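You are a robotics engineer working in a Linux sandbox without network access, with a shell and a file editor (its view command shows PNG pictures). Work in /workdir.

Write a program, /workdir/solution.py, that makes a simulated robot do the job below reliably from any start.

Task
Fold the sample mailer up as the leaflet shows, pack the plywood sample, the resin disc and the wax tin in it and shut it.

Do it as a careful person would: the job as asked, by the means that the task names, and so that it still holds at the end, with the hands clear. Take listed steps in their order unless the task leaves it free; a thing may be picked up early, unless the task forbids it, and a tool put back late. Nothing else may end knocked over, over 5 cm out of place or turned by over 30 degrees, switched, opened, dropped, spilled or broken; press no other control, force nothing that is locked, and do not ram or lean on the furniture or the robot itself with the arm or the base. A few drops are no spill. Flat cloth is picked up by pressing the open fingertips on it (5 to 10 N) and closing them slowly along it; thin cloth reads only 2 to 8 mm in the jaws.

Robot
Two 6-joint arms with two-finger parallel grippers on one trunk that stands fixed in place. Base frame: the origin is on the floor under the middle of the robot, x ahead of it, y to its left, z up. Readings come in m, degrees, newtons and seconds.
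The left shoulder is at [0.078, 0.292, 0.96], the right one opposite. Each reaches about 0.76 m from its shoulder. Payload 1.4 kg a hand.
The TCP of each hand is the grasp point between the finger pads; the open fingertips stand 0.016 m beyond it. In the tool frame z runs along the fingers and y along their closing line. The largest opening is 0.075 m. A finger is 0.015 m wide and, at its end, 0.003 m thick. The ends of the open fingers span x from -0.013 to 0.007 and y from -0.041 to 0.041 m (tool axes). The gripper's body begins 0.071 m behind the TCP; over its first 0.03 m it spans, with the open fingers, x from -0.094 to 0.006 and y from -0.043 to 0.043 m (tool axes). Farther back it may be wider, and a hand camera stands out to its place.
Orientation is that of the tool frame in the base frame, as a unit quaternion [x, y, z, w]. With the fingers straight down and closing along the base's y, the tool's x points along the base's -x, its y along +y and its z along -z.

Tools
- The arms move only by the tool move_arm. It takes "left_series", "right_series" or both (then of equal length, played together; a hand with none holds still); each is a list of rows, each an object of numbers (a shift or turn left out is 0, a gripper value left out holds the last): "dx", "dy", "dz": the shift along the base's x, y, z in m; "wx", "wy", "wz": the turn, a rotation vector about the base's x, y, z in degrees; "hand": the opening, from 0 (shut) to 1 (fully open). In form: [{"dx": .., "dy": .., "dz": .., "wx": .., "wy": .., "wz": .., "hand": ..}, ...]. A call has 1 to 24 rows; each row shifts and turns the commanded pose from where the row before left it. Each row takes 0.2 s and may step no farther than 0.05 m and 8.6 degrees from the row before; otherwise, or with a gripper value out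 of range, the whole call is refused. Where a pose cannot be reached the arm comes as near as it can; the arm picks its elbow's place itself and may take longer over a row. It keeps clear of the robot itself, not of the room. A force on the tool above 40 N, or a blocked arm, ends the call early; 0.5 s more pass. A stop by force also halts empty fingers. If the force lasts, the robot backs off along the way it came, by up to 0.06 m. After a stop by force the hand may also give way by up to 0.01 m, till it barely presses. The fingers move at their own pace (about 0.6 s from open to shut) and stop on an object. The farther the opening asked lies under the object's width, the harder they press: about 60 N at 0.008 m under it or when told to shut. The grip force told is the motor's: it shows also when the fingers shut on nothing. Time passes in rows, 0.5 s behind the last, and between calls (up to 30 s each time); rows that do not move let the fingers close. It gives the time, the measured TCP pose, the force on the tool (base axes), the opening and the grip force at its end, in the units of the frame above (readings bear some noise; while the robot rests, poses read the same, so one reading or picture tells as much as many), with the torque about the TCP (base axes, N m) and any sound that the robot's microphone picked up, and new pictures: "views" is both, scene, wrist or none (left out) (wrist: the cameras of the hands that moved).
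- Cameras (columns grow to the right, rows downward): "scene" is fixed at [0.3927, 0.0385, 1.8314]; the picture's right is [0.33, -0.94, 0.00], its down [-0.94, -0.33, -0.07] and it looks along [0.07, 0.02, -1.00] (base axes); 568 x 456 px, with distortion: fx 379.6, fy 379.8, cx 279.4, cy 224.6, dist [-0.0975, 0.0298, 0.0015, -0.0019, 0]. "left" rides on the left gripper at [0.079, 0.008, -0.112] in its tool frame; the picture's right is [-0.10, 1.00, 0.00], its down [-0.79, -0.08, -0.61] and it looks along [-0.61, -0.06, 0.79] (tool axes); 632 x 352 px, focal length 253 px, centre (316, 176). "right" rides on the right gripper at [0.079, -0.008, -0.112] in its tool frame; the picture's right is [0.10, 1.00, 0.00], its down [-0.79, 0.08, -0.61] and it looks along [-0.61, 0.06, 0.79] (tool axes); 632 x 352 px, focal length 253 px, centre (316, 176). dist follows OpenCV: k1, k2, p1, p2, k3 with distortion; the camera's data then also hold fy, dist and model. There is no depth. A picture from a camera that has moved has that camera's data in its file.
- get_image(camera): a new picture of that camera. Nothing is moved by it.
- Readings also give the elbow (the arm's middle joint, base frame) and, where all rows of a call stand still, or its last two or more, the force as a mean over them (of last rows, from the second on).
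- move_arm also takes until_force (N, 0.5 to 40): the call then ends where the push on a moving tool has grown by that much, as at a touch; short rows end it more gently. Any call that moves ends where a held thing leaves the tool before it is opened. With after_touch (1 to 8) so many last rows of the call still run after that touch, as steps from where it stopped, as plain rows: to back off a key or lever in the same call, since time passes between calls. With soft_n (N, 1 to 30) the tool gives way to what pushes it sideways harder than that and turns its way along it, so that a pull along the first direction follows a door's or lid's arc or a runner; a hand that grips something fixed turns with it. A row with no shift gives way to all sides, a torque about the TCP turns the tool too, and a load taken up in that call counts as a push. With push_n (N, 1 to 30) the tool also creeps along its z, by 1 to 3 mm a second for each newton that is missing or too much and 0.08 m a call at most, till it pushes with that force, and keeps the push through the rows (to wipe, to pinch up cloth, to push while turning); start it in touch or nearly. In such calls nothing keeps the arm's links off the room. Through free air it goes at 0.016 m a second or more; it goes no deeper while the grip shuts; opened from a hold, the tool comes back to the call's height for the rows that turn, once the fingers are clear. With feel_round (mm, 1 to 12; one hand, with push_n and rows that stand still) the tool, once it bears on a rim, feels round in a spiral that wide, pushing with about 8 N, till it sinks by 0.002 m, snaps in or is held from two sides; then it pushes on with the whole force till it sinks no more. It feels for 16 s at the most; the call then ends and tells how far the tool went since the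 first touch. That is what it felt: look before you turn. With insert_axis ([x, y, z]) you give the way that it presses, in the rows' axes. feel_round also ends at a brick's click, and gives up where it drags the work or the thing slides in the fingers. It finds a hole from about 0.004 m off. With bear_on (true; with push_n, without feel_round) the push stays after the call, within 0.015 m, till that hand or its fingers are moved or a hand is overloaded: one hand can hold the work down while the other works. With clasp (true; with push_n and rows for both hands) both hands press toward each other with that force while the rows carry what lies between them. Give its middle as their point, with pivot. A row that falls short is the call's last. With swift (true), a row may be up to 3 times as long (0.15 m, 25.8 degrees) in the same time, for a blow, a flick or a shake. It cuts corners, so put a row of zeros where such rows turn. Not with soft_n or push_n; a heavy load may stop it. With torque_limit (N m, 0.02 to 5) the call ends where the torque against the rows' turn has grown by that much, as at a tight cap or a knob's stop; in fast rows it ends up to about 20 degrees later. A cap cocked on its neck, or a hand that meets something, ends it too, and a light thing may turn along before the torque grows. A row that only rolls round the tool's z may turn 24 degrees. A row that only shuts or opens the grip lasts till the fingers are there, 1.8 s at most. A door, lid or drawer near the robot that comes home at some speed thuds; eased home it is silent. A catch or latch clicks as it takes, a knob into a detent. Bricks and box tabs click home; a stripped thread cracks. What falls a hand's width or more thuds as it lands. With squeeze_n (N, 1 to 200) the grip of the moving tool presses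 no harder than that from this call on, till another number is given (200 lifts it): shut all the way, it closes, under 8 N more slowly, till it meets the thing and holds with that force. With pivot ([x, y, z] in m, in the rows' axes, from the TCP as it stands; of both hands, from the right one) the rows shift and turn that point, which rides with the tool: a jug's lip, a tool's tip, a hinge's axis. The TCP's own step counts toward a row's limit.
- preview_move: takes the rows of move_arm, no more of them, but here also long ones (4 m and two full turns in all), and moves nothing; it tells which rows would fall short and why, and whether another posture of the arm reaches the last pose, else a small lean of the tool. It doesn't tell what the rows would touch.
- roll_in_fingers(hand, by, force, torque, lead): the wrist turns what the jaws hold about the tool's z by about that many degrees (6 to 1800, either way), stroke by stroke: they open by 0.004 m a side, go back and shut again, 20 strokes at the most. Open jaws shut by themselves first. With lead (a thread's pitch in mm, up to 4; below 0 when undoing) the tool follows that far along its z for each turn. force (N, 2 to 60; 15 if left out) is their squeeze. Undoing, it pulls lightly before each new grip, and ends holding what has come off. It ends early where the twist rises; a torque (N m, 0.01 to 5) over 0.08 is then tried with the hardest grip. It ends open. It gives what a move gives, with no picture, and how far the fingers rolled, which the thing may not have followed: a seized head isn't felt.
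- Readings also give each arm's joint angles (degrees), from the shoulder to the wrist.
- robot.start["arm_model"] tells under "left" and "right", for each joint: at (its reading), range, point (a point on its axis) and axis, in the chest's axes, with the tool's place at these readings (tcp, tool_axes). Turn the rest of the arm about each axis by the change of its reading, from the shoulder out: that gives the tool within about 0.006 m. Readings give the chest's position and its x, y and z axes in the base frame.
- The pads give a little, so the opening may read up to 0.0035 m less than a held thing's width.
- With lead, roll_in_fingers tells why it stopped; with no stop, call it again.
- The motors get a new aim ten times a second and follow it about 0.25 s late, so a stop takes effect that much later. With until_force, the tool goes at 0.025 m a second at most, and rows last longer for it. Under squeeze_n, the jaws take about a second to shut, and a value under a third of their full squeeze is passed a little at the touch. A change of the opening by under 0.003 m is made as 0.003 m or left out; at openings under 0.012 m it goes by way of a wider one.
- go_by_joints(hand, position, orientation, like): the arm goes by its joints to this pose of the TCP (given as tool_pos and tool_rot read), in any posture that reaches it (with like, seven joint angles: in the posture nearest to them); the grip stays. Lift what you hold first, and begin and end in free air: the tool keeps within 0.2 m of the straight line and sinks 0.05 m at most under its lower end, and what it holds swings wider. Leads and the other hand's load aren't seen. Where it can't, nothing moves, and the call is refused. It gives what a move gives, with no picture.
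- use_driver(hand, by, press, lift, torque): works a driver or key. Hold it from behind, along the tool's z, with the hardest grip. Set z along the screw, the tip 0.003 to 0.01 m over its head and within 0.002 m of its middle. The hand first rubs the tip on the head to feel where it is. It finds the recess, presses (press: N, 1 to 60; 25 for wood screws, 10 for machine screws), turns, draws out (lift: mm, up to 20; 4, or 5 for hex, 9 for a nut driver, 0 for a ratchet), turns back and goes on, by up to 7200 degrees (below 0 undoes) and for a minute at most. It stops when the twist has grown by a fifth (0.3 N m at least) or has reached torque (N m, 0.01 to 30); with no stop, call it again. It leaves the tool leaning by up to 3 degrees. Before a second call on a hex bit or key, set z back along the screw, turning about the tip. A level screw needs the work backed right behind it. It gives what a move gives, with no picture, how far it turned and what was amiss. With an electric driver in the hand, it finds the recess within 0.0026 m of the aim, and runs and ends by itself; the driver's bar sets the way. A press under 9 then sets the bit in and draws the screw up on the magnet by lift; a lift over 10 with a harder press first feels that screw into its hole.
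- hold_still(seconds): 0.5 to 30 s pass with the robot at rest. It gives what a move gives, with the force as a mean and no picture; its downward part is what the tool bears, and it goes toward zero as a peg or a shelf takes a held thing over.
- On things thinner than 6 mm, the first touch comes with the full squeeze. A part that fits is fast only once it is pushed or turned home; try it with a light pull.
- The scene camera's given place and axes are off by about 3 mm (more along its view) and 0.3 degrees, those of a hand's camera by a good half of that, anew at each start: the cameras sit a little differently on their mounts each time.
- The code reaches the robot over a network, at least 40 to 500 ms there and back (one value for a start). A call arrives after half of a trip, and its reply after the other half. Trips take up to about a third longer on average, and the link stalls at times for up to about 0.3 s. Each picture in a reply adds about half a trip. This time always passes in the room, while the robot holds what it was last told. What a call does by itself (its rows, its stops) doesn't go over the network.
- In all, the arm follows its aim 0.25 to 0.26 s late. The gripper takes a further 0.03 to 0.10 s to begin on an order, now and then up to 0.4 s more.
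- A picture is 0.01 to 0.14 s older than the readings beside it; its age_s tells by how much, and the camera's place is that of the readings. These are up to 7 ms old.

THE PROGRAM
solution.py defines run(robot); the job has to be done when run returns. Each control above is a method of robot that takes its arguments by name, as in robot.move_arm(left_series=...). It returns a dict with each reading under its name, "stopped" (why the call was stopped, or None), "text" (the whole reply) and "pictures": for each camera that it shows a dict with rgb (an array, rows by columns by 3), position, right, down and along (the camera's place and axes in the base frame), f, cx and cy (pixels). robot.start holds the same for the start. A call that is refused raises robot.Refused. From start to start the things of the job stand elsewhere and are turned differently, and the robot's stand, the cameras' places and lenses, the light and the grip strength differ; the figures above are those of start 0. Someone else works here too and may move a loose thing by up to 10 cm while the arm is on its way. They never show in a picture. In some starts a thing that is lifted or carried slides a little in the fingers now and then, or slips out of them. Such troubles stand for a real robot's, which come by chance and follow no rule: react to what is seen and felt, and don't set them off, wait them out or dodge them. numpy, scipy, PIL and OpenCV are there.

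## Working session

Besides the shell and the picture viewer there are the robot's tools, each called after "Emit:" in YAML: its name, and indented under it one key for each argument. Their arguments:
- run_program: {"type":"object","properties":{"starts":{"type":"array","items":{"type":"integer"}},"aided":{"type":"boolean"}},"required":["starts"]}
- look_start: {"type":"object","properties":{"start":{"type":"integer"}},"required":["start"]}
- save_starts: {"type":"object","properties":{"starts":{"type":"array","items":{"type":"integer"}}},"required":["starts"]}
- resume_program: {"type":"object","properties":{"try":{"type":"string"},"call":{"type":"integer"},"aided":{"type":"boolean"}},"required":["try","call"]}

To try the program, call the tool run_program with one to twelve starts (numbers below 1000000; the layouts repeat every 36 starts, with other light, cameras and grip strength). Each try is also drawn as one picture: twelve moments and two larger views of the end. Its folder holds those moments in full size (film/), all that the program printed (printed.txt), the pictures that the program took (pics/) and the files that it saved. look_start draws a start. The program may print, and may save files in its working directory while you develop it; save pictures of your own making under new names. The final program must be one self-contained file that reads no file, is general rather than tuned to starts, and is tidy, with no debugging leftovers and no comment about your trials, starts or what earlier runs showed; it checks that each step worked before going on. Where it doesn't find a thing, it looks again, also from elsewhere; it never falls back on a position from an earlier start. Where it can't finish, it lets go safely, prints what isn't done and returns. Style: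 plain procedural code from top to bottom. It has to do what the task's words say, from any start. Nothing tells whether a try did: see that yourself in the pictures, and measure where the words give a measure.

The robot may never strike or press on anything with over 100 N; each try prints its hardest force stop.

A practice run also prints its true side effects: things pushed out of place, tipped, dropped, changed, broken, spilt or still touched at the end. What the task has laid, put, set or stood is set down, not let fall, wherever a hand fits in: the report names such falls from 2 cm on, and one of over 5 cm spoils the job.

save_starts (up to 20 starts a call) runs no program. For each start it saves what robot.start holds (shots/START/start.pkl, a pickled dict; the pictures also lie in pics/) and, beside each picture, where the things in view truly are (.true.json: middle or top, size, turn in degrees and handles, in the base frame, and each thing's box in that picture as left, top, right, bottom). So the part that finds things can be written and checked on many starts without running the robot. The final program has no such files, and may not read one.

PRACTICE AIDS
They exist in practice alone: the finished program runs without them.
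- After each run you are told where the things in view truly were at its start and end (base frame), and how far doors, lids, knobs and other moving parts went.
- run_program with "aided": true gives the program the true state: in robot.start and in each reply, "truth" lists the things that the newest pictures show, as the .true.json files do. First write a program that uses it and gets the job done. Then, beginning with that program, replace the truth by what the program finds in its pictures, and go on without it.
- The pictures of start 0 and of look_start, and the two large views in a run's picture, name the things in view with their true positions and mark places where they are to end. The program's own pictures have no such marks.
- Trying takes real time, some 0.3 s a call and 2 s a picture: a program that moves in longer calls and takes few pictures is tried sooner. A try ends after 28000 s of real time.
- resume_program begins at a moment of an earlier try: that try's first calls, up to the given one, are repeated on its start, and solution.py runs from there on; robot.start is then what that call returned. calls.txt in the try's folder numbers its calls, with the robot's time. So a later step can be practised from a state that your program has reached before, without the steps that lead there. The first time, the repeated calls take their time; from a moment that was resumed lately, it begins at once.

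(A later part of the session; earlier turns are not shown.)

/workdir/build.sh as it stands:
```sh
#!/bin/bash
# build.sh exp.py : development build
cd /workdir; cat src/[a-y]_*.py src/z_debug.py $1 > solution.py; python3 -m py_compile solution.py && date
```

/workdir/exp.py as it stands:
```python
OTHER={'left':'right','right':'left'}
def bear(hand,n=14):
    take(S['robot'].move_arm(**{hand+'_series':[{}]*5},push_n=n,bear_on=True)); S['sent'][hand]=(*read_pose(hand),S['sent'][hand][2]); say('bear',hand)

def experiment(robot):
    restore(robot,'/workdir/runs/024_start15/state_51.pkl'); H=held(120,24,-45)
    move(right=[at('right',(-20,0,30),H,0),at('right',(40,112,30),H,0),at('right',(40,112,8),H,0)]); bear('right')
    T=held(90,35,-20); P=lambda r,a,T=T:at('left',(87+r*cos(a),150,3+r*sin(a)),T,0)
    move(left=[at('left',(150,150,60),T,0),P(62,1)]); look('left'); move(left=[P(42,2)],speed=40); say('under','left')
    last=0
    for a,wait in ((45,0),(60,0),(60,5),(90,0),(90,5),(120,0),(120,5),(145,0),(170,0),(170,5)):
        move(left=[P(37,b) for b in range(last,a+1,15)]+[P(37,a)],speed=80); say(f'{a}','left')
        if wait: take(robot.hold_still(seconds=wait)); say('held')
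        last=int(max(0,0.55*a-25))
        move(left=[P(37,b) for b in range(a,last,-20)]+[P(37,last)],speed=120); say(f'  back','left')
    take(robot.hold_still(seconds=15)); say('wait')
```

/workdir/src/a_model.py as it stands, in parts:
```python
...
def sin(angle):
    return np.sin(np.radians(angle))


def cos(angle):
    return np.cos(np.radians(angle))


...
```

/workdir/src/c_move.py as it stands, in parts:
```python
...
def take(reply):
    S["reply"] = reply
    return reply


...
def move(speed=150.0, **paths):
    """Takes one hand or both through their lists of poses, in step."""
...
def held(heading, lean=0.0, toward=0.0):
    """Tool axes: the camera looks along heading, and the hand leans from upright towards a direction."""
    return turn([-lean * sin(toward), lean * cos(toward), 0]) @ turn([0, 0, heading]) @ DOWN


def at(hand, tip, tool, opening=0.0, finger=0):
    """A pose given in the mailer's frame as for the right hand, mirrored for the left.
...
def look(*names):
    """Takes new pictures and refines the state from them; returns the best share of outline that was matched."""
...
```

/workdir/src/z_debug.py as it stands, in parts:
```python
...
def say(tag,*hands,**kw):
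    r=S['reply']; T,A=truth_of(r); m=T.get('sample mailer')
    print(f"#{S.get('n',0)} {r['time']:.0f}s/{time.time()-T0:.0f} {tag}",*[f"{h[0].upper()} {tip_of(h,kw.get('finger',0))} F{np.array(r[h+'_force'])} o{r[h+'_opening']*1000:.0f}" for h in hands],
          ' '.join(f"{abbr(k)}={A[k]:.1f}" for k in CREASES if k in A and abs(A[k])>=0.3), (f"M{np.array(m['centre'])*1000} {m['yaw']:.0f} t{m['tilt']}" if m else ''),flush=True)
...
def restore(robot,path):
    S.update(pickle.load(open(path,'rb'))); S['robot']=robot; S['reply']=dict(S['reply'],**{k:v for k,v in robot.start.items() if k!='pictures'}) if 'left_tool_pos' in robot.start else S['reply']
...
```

Emit:
resume_program:
  try: "024_start15"
  call: 51
  aided: true

```text
start 15: the program ran to its end; ended at 147 s after 30 calls; force stops 0; side effects: sample box back is still touched; sample box lid is still touched; picture: runs/025_start15/film.png
truly, at the start (base frame, m): sample mailer middle [0.393, 0.075, 0.741], turned -89.0 degrees; plywood sample middle [0.452, -0.227, 0.749], turned -45.0 degrees; sample mailer inside top [0.397, 0.075, 0.743], turned -89.0 degrees; resin disc middle [0.531, -0.104, 0.748], turned 92.0 degrees; wax tin middle [0.273, 0.337, 0.749], turned 83.0 degrees; sample mailer right front ear middle [0.32, -0.041, 0.741], turned to -0.0 degrees (shut 90.0, open 0.0); sample mailer left front ear middle [0.318, 0.189, 0.741], turned to -0.0 degrees (shut 90.0, open 0.0); sample mailer left outer wall middle [0.392, 0.202, 0.741], turned to -0.0 degrees (shut 90.0, open 0.0); sample mailer right outer wall middle [0.394, -0.053, 0.741], turned to -0.0 degrees (shut 90.0, open 0.0); sample mailer right wall top middle [0.395, -0.085, 0.741], turned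 to -0.0 degrees (shut 90.0, open 0.0); sample mailer left wall top middle [0.392, 0.235, 0.741], turned to -0.0 degrees (shut 90.0, open 0.0); sample mailer right inner wall middle [0.395, -0.116, 0.741], turned to -0.0 degrees (shut 90.0, open 0.0); sample mailer front wall middle [0.318, 0.074, 0.741], turned to 0.0 degrees (shut 90.0, open 0.0); sample mailer left inner wall middle [0.391, 0.266, 0.741], turned to -0.0 degrees (shut 90.0, open 0.0); sample mailer left back ear middle [0.466, 0.191, 0.741], turned to 0.0 degrees (shut 90.0, open 0.0); sample mailer back wall middle [0.469, 0.076, 0.741], turned to -0.0 degrees (shut 90.0, open 0.0)
truly, at the end (base frame, m): sample mailer middle [0.397, 0.079, 0.742], turned -89.0 degrees; plywood sample middle [0.452, -0.227, 0.749], turned -45.0 degrees; sample mailer inside top [0.401, 0.079, 0.743], turned -89.0 degrees; resin disc middle [0.531, -0.104, 0.748], turned 92.0 degrees; wax tin middle [0.273, 0.337, 0.749], turned 83.0 degrees; sample mailer left lid wing middle [0.545, 0.164, 0.762], turned to 101.6 degrees (shut 90.0, open 0.0); sample mailer back wall middle [0.473, 0.08, 0.741], turned to -0.1 degrees (shut 90.0, open 0.0); sample mailer lid middle [0.546, 0.081, 0.741], turned to 0.1 degrees (shut 90.0, open 0.0); sample mailer right lid wing middle [0.547, -0.027, 0.742], turned to 0.3 degrees (shut 90.0, open 0.0); sample mailer right back ear middle [0.472, -0.035, 0.742], turned to 0.4 degrees (shut 90.0, open 0.0); sample mailer left back ear middle [0.47, 0.195, 0.742], turned to 0.1 degrees (shut 90.0, open 0.0); sample mailer tuck flap middle [0.617, 0.082, 0.742], turned to -0.0 degrees (shut 90.0, open 0.0); sample mailer right outer wall middle [0.398, -0.048, 0.742], turned to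 0.0 degrees (shut 90.0, open 0.0); sample mailer left outer wall middle [0.395, 0.207, 0.742], turned to 0.1 degrees (shut 90.0, open 0.0); sample mailer right wall top middle [0.399, -0.081, 0.742], turned to -0.0 degrees (shut 90.0, open 0.0); sample mailer left wall top middle [0.395, 0.239, 0.743], turned to 15.5 degrees (shut 90.0, open 0.0)
truly, parts that move: sample mailer right front ear turns from 90 (shut) to 0 (open) degrees: -0 at the start, -0 to 0.1 on the way, 0 at the end; sample mailer left front ear turns from 90 (shut) to 0 (open) degrees: -0 at the start, -0 to -0 on the way, 0 at the end; sample mailer left outer wall turns from 90 (shut) to 0 (open) degrees: -0 at the start, -0 to 10.6 on the way, 0.1 at the end; sample mailer right outer wall turns from 90 (shut) to 0 (open) degrees: -0 at the start, -0 to -0 on the way, 0 at the end; sample mailer right wall top turns from 90 (shut) to 0 (open) degrees: -0 at the start, -0 to -0 on the way, -0 at the end; sample mailer left wall top turns from 90 (shut) to 0 (open) degrees: -0 at the start, -1.2 to 39.7 on the way, 15.5 at the end; sample mailer right inner wall turns from 90 (shut) to 0 (open) degrees: -0 at the start, -0 to -0 on the way, -0 at the end; sample mailer front wall turns from 90 (shut) to 0 (open) degrees: 0 at the start, 0 to 0.4 on the way, 0.4 at the end
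3.   3.5] o0 LW=9.3 LT=15.5 RBE=0.4 M[396.  79. 742.] -89 t0
#59 75s/226 60 L [113.4 152.1  30.2] F[3.2 4.  1. ] o0 LW=50.5 LT=15.5 RBE=0.4 M[396.  79. 742.] -89 t0
#60 76s/232   back L [126.4 151.8   7.5] F[-5.5  1.9  2.6] o0 LW=22.9 LT=15.5 RBE=0.4 M[396.  79. 742.] -89 t0
#61 78s/237 60 L [107.8 152.   32. ] F[ 3.5  2.4 -0.8] o0 LW=58.3 LT=15.5 RBE=0.4 M[396.  79. 742.] -89 t0
#62 84s/254 held LW=58.9 LT=15.5 RBE=0.4 M[396.  79. 742.] -89 t0
#63 86s/260   back L [122.4 150.    8.7] F[-3.5 -0.1  1.4] o0 LW=32.0 LT=15.5 RBE=0.4 M[396.  79. 742.] -89 t0
#64 88s/266 90 L [ 89.  150.6  38.2] F[ 3.   1.8 -1.7] o0 LW=85.7 LT=15.5 RBE=0.4 RW=0.3 M[396.  79. 742.] -89 t0
#65 89s/272   back L [119.5 150.4  19.1] F[-4.2 -0.8  1.9] o0 LW=42.7 LT=15.5 RBE=0.4 RW=0.3 M[396.  79. 742.] -89 t0
#66 91s/279 90 L [ 89.3 150.   37.6] F[ 3.6  1.6 -1. ] o0 LW=85.6 LT=15.5 RBE=0.4 RW=0.3 M[396.  79. 742.] -89 t0
#67 97s/295 held LW=85.9 LT=15.5 RBE=0.4 RW=0.3 M[396.  79. 742.] -89 t0
#68 98s/301   back L [118.9 149.3  18.3] F[-2.3  0.1  1.4] o0 LW=48.9 LT=15.5 RBE=0.4 RW=0.3 M[396.  79. 742.] -89 t0
#69 101s/308 120 L [ 68.4 149.8  34.4] F[-8.6  1.4  0.9] o0 LW=118.9 LT=15.5 RBE=0.4 RW=0.3 M[396.  79. 742.] -89 t0
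#70 102s/314   back L [112.7 152.4  27.9] F[-0.8 -0.4  0.9] o0 LW=60.2 LT=15.5 RBE=0.4 RW=0.3 M[396.  79. 742.] -89 t0
#71 105s/321 120 L [ 69.3 150.6  33.6] F[-6.   2.9  3. ] o0 LW=117.8 LT=15.5 RBE=0.4 RW=0.3 M[396.  79. 742.] -89 t0
#72 110s/338 held LW=118.5 LT=15.5 RBE=0.4 RW=0.3 M[397.  79. 742.] -89 t0
#73 112s/345   back L [112.2 150.1  26.5] F[-6.3 -0.8  1. ] o0 LW=68.8 LT=15.5 RBE=0.4 RW=0.3 M[397.  79. 742.] -89 t0
#74 114s/352 145 L [ 56.2 150.2  25.1] F[-7.8  1.8  3.6] o0 LW=143.0 LT=15.5 RBE=0.4 RW=0.3 M[397.  79. 742.] -89 t0
#75 116s/359   back L [106.5 152.5  33.5] F[-5.8 -0.3  0.4] o0 LW=75.0 LT=15.5 RBE=0.4 RW=0.3 M[397.  79. 742.] -89 t0
#76 119s/368 170 L [ 48.4 150.6   9.6] F[-2.1  2.2  2. ] o0 LW=171.9 LT=15.5 RBE=0.4 RW=0.3 M[397.  79. 742.] -89 t0
#77 121s/375   back L [ 98.3 151.   36.8] F[-3.7 -0.8 -0.5] o0 LW=89.1 LT=15.5 RBE=0.4 RW=0.3 M[397.  79. 742.] -89 t0
#78 123s/382 170 L [ 48.1 149.8  10.5] F[1.  0.7 2.3] o0 LW=171.1 LT=15.5 RBE=0.4 RW=0.3 M[397.  79. 742.] -89 t0
#79 129s/399 held LW=171.7 LT=15.5 RBE=0.4 RW=0.3 M[397.  79. 742.] -89 t0
#80 131s/406   back L [ 98.3 150.8  38. ] F[ 3.3 -0.5  1. ] o0 LW=101.7 LT=15.5 RBE=0.4 RW=0.3 M[397.  79. 742.] -89 t0
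#81 147s/438 wait LW=101.6 LT=15.5 RBE=0.4 RW=0.3 M[397.  79. 742.] -89 t0
```

```bash
cd /workdir
python3 - <<'EOF'
s=open('exp.py').read()
s=s[:s.index('def experiment')]+'''
def experiment(robot):
    restore(robot,'/workdir/runs/024_start15/state_51.pkl'); H=held(120,24,-45)
    move(right=[at('right',(-20,0,30),H,0),at('right',(40,112,30),H,0),at('right',(40,112,8),H,0)]); bear('right')
    T=held(90,35,-20); P=lambda r,a,T=T:at('left',(87+r*cos(a),150,3+r*sin(a)),T,0)
    move(left=[at('left',(150,150,60),T,0),P(62,1)]); look('left'); move(left=[P(42,2)],speed=40); say('under','left')
    last=0
    for a,wait in ((120,0),(120,0),(120,0),(120,5),(120,10),(120,25)):
        move(left=[P(37,b) for b in range(last,a+1,20)]+[P(37,a)],speed=150)
        if wait: take(robot.hold_still(seconds=wait))
        say(f'{a} {wait}','left')
        last=40
        move(left=[P(37,b) for b in range(a,last,-20)]+[P(37,last)],speed=150); say(f'  back','left')
    move(left=[P(65,50),P(65,120),P(37,120)])
    for a in (50,25):
        move(left=[P(37,b) for b in range(110,a,-20)]+[P(37,a)],speed=150); say(f'rev {a}','left')
        move(left=[P(37,b) for b in range(a,110,20)]+[P(37,110)],speed=150); say(f'  back','left')
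'''
open('exp.py','w').write(s)
EOF
./build.sh exp.py
```

```text
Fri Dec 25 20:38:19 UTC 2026
```

Emit:
resume_program:
  try: "024_start15"
  call: 51
  aided: true

```text
start 15: the program ran to its end; ended at 142 s after 25 calls; force stops 0; side effects: sample box back is still touched; sample box lid is still touched; picture: runs/026_start15/film.png
truly, at the start (base frame, m): sample mailer middle [0.393, 0.075, 0.741], turned -89.0 degrees; plywood sample middle [0.452, -0.227, 0.749], turned -45.0 degrees; sample mailer inside top [0.397, 0.075, 0.743], turned -89.0 degrees; resin disc middle [0.531, -0.104, 0.748], turned 92.0 degrees; wax tin middle [0.273, 0.337, 0.749], turned 83.0 degrees; sample mailer right front ear middle [0.32, -0.041, 0.741], turned to -0.0 degrees (shut 90.0, open 0.0); sample mailer left front ear middle [0.318, 0.189, 0.741], turned to -0.0 degrees (shut 90.0, open 0.0); sample mailer left outer wall middle [0.392, 0.202, 0.741], turned to -0.0 degrees (shut 90.0, open 0.0); sample mailer right outer wall middle [0.394, -0.053, 0.741], turned to -0.0 degrees (shut 90.0, open 0.0); sample mailer right wall top middle [0.395, -0.085, 0.741], turned to -0.0 degrees (shut 90.0, open 0.0); sample mailer left wall top middle [0.392, 0.235, 0.741], turned to -0.0 degrees (shut 90.0, open 0.0); sample mailer right inner wall middle [0.395, -0.116, 0.741], turned to -0.0 degrees (shut 90.0, open 0.0); sample mailer front wall middle [0.318, 0.074, 0.741], turned to 0.0 degrees (shut 90.0, open 0.0); sample mailer left inner wall middle [0.391, 0.266, 0.741], turned to -0.0 degrees (shut 90.0, open 0.0); sample mailer left back ear middle [0.466, 0.191, 0.741], turned to 0.0 degrees (shut 90.0, open 0.0); sample mailer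 back wall middle [0.469, 0.076, 0.741], turned to -0.0 degrees (shut 90.0, open 0.0)
truly, at the end (base frame, m): sample mailer middle [0.396, 0.079, 0.742], turned -89.0 degrees; plywood sample middle [0.452, -0.227, 0.749], turned -45.0 degrees; sample mailer inside top [0.4, 0.079, 0.743], turned -89.0 degrees; resin disc middle [0.531, -0.104, 0.748], turned 92.0 degrees; wax tin middle [0.273, 0.337, 0.749], turned 83.0 degrees; sample mailer left lid wing middle [0.544, 0.18, 0.758], turned to 50.5 degrees (shut 90.0, open 0.0); sample mailer back wall middle [0.472, 0.079, 0.741], turned to -0.1 degrees (shut 90.0, open 0.0); sample mailer lid middle [0.546, 0.08, 0.741], turned to 0.1 degrees (shut 90.0, open 0.0); sample mailer right lid wing middle [0.546, -0.028, 0.742], turned to 0.3 degrees (shut 90.0, open 0.0); sample mailer right back ear middle [0.471, -0.036, 0.742], turned to 0.4 degrees (shut 90.0, open 0.0); sample mailer left back ear middle [0.469, 0.194, 0.742], turned to 0.1 degrees (shut 90.0, open 0.0); sample mailer tuck flap middle [0.616, 0.081, 0.742], turned to -0.0 degrees (shut 90.0, open 0.0); sample mailer right outer wall middle [0.397, -0.049, 0.742], turned to 0.0 degrees (shut 90.0, open 0.0); sample mailer right wall top middle [0.398, -0.081, 0.742], turned to -0.0 degrees (shut 90.0, open 0.0); sample mailer left outer wall middle [0.395, 0.206, 0.742], turned to 0.1 degrees (shut 90.0, open 0.0); sample mailer left wall top middle [0.395, 0.238, 0.743], turned to 15.5 degrees (shut 90.0, open 0.0)
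truly, parts that move: sample mailer right front ear turns from 90 (shut) to 0 (open) degrees: -0 at the start, -0 to -0 on the way, 0 at the end; sample mailer left front ear turns from 90 (shut) to 0 (open) degrees: -0 at the start, -0 to -0 on the way, 0 at the end; sample mailer left outer wall turns from 90 (shut) to 0 (open) degrees: -0 at the start, -0 to 0.2 on the way, 0.1 at the end; sample mailer right outer wall turns from 90 (shut) to 0 (open) degrees: -0 at the start, -0 to -0 on the way, 0 at the end; sample mailer right wall top turns from 90 (shut) to 0 (open) degrees: -0 at the start, -0 to -0 on the way, -0 at the end; sample mailer left wall top turns from 90 (shut) to 0 (open) degrees: -0 at the start, -0 to 15.5 on the way, 15.5 at the end; sample mailer right inner wall turns from 90 (shut) to 0 (open) degrees: -0 at the start, -0 to -0 on the way, -0 at the end; sample mailer front wall turns from 90 (shut) to 0 (open) degrees: 0 at the start, 0 to 0.4 on the way, 0.4 at the end
#53 66s/9 bear R [ 36.7 111.3   2.8] F[-5.9 -5.6 15.1] o0 lid=0.3 LT=15.5 RBE=0.3 M[395.  78. 742.] -89 t0
#56 70s/20 under L [130.5 150.8   2. ] F[-5.2  2.2  0.6] o0 LW=10.0 LT=15.5 RBE=0.3 M[395.  78. 742.] -89 t0
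#57 72s/26 120 0 L [ 72.4 150.1  33.3] F[2.6 2.2 0.1] o0 LW=112.7 LT=15.5 RBE=0.3 M[396.  78. 742.] -90 t0
#58 74s/29   back L [113.3 150.6  28.6] F[-7.4 -0.5  1.4] o0 LW=56.9 LT=15.5 RBE=0.4 M[396.  78. 742.] -90 t0
#59 76s/34 120 0 L [ 68.3 150.9  34.7] F[-1.8  1.9  1.5] o0 LW=117.8 LT=15.5 RBE=0.4 M[396.  78. 742.] -90 t0
#60 77s/38   back L [113.4 150.5  26.1] F[-1.3  0.1  2.2] o0 LW=61.3 LT=15.5 RBE=0.4 M[396.  78. 742.] -90 t0
#61 79s/42 120 0 L [ 68.7 149.8  34.4] F[1.3 1.3 1.8] o0 LW=117.6 LT=15.5 RBE=0.4 M[396.  78. 742.] -90 t0
#62 81s/47   back L [114.1 150.1  26.1] F[-0.8 -0.5  1. ] o0 LW=63.9 LT=15.5 RBE=0.4 M[396.  78. 742.] -90 t0
#64 89s/61 120 5 L [ 67.9 151.3  36. ] F[-1.1  0.7  1.4] o0 LW=118.0 LT=15.5 RBE=0.4 M[396.  78. 742.] -90 t0
#65 90s/66   back L [113.2 150.8  27.7] F[-4.1  0.3  1.7] o0 LW=69.1 LT=15.5 RBE=0.4 M[396.  78. 742.] -90 t0
#67 103s/90 120 10 L [ 69.5 150.3  35.5] F[0.1 1.2 1.3] o0 LW=116.3 LT=15.5 RBE=0.4 RW=0.3 M[396.  79. 742.] -90 t0
#68 104s/95   back L [113.5 149.1  26.7] F[ 0.9 -0.3  1.1] o0 LW=69.1 LT=15.5 RBE=0.4 RW=0.3 M[396.  79. 742.] -90 t0
#70 132s/136 120 25 L [ 68.3 149.7  35.4] F[1.2 0.5 0. ] o0 LW=118.4 LT=15.5 RBE=0.4 RW=0.3 M[396.  79. 742.] -89 t0
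#71 134s/139   back L [113.2 152.7  27.2] F[-5.7  0.8  1.4] o0 LW=70.0 LT=15.5 RBE=0.4 RW=0.3 M[396.  79. 742.] -89 t0
#73 137s/143 rev 50 L [106.5 149.6  31.9] F[0.5 0.2 1. ] o0 LW=50.5 LT=15.5 RBE=0.4 RW=0.3 M[396.  79. 742.] -89 t0
#74 138s/144   back L [ 71.4 148.1  38.1] F[-4.8  0.3  0. ] o0 LW=56.1 LT=15.5 RBE=0.4 RW=0.3 M[396.  79. 742.] -89 t0
#75 140s/147 rev 25 L [116.3 151.5  20.9] F[-5.1 -1.5  1.2] o0 LW=28.2 LT=15.5 RBE=0.4 RW=0.3 M[396.  79. 742.] -89 t0
#76 142s/150   back L [ 71.3 149.4  36.7] F[ 0.7  0.  -0.4] o0 LW=50.5 LT=15.5 RBE=0.4 RW=0.3 M[396.  79. 742.] -89 t0
```

```bash
cd /workdir
python3 - <<'EOF'
import pickle,numpy as np
np.set_printoptions(precision=1,suppress=True,linewidth=200)
for run in ('024_start15','025_start15'):
    for n,sent,r,x in pickle.load(open(f'runs/{run}/moves.pkl','rb')):
        if n in(7,8,9,25,27,28,29,52,53,54): print(run[:3],n,np.array(r['right_force']),np.array(r['right_tool_pos'])*1000-sent['right'][0],sent['right'][0],'|',[l for l in r['text'].split('\n') if not l.startswith(('left_','right_','time','chest'))])
EOF
```

```text
024 7 [-7.7 -6.5  1.9] [-2.8 -1.2  2.1] [500.8  38.  760.7] | ["right joints allow a turn about the tool's z of: [110.0, -130.0]"]
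024 8 [-4.  -3.3 13.5] [-1.5  1.2 -4.9] [500.8  38.  760.7] | ["right joints allow a turn about the tool's z of: [110.0, -130.0]"]
024 9 [-7.1 -5.9 15.2] [ 0.1  0.  -0.3] [499.3  39.2 755.8] | ["left joints allow a turn about the tool's z of: [130.0, -110.0]"]
024 25 [-8.7 -7.8 18.3] [0.1 0.  0.1] [499.3  39.6 755. ] | ["left joints allow a turn about the tool's z of: [130.0, -110.0]"]
024 27 [-5.4 -9.9 16.7] [ 0.7 -1.4 -3.6] [390.3  84.8 760.6] | ["right joints allow a turn about the tool's z of: [100.0, -140.0]"]
024 28 [-5.7 -8.  16.4] [ 0.5 -1.2 -3.6] [390.3  84.8 760.6] | ["right joints allow a turn about the tool's z of: [100.0, -140.0]"]
024 29 [-6.2 -8.  16.7] [0. 0. 0.] [390.8  83.6 757. ] | ["left joints allow a turn about the tool's z of: [120.0, -120.0]"]
025 52 [-6.7 -4.6  4.2] [ 0.3  3.9 -3.5] [502.6  30.6 760.4] | ["right joints allow a turn about the tool's z of: [110.0, -130.0]"]
025 53 [-3.9 -4.2 15.6] [-0.1  3.9 -5.4] [502.6  30.6 760.4] | ["right joints allow a turn about the tool's z of: [110.0, -130.0]"]
025 54 [-7.2 -5.6 16.2] [ 0.1  0.3 -0.1] [502.5  34.5 755. ] | ["left joints allow a turn about the tool's z of: [120.0, -120.0]"]
```

```bash
cd /workdir && ls && wc -l src/*.py *.py
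```

```text
__pycache__
build.sh
chk.py
d1.py
d2.py
d3.py
d4.py
d5.py
dev.py
exp.py
fit0.py
fit1.py
geo.py
k1.py
k2.py
lib0.py
mont.py
pics
runs
shots
solution.py
src
start0
t1.py
top.py
util.py
v
  159 src/a_model.py
  290 src/b_see.py
  122 src/c_move.py
   64 src/e_slide.py
   56 src/z_debug.py
   59 chk.py
   16 d1.py
   14 d2.py
   15 d3.py
   66 d4.py
    8 d5.py
   12 dev.py
   21 exp.py
   66 fit0.py
   64 fit1.py
   31 geo.py
   17 k1.py
    6 k2.py
   34 lib0.py
   11 mont.py
  712 solution.py
   13 t1.py
   15 top.py
   21 util.py
 1892 total
```

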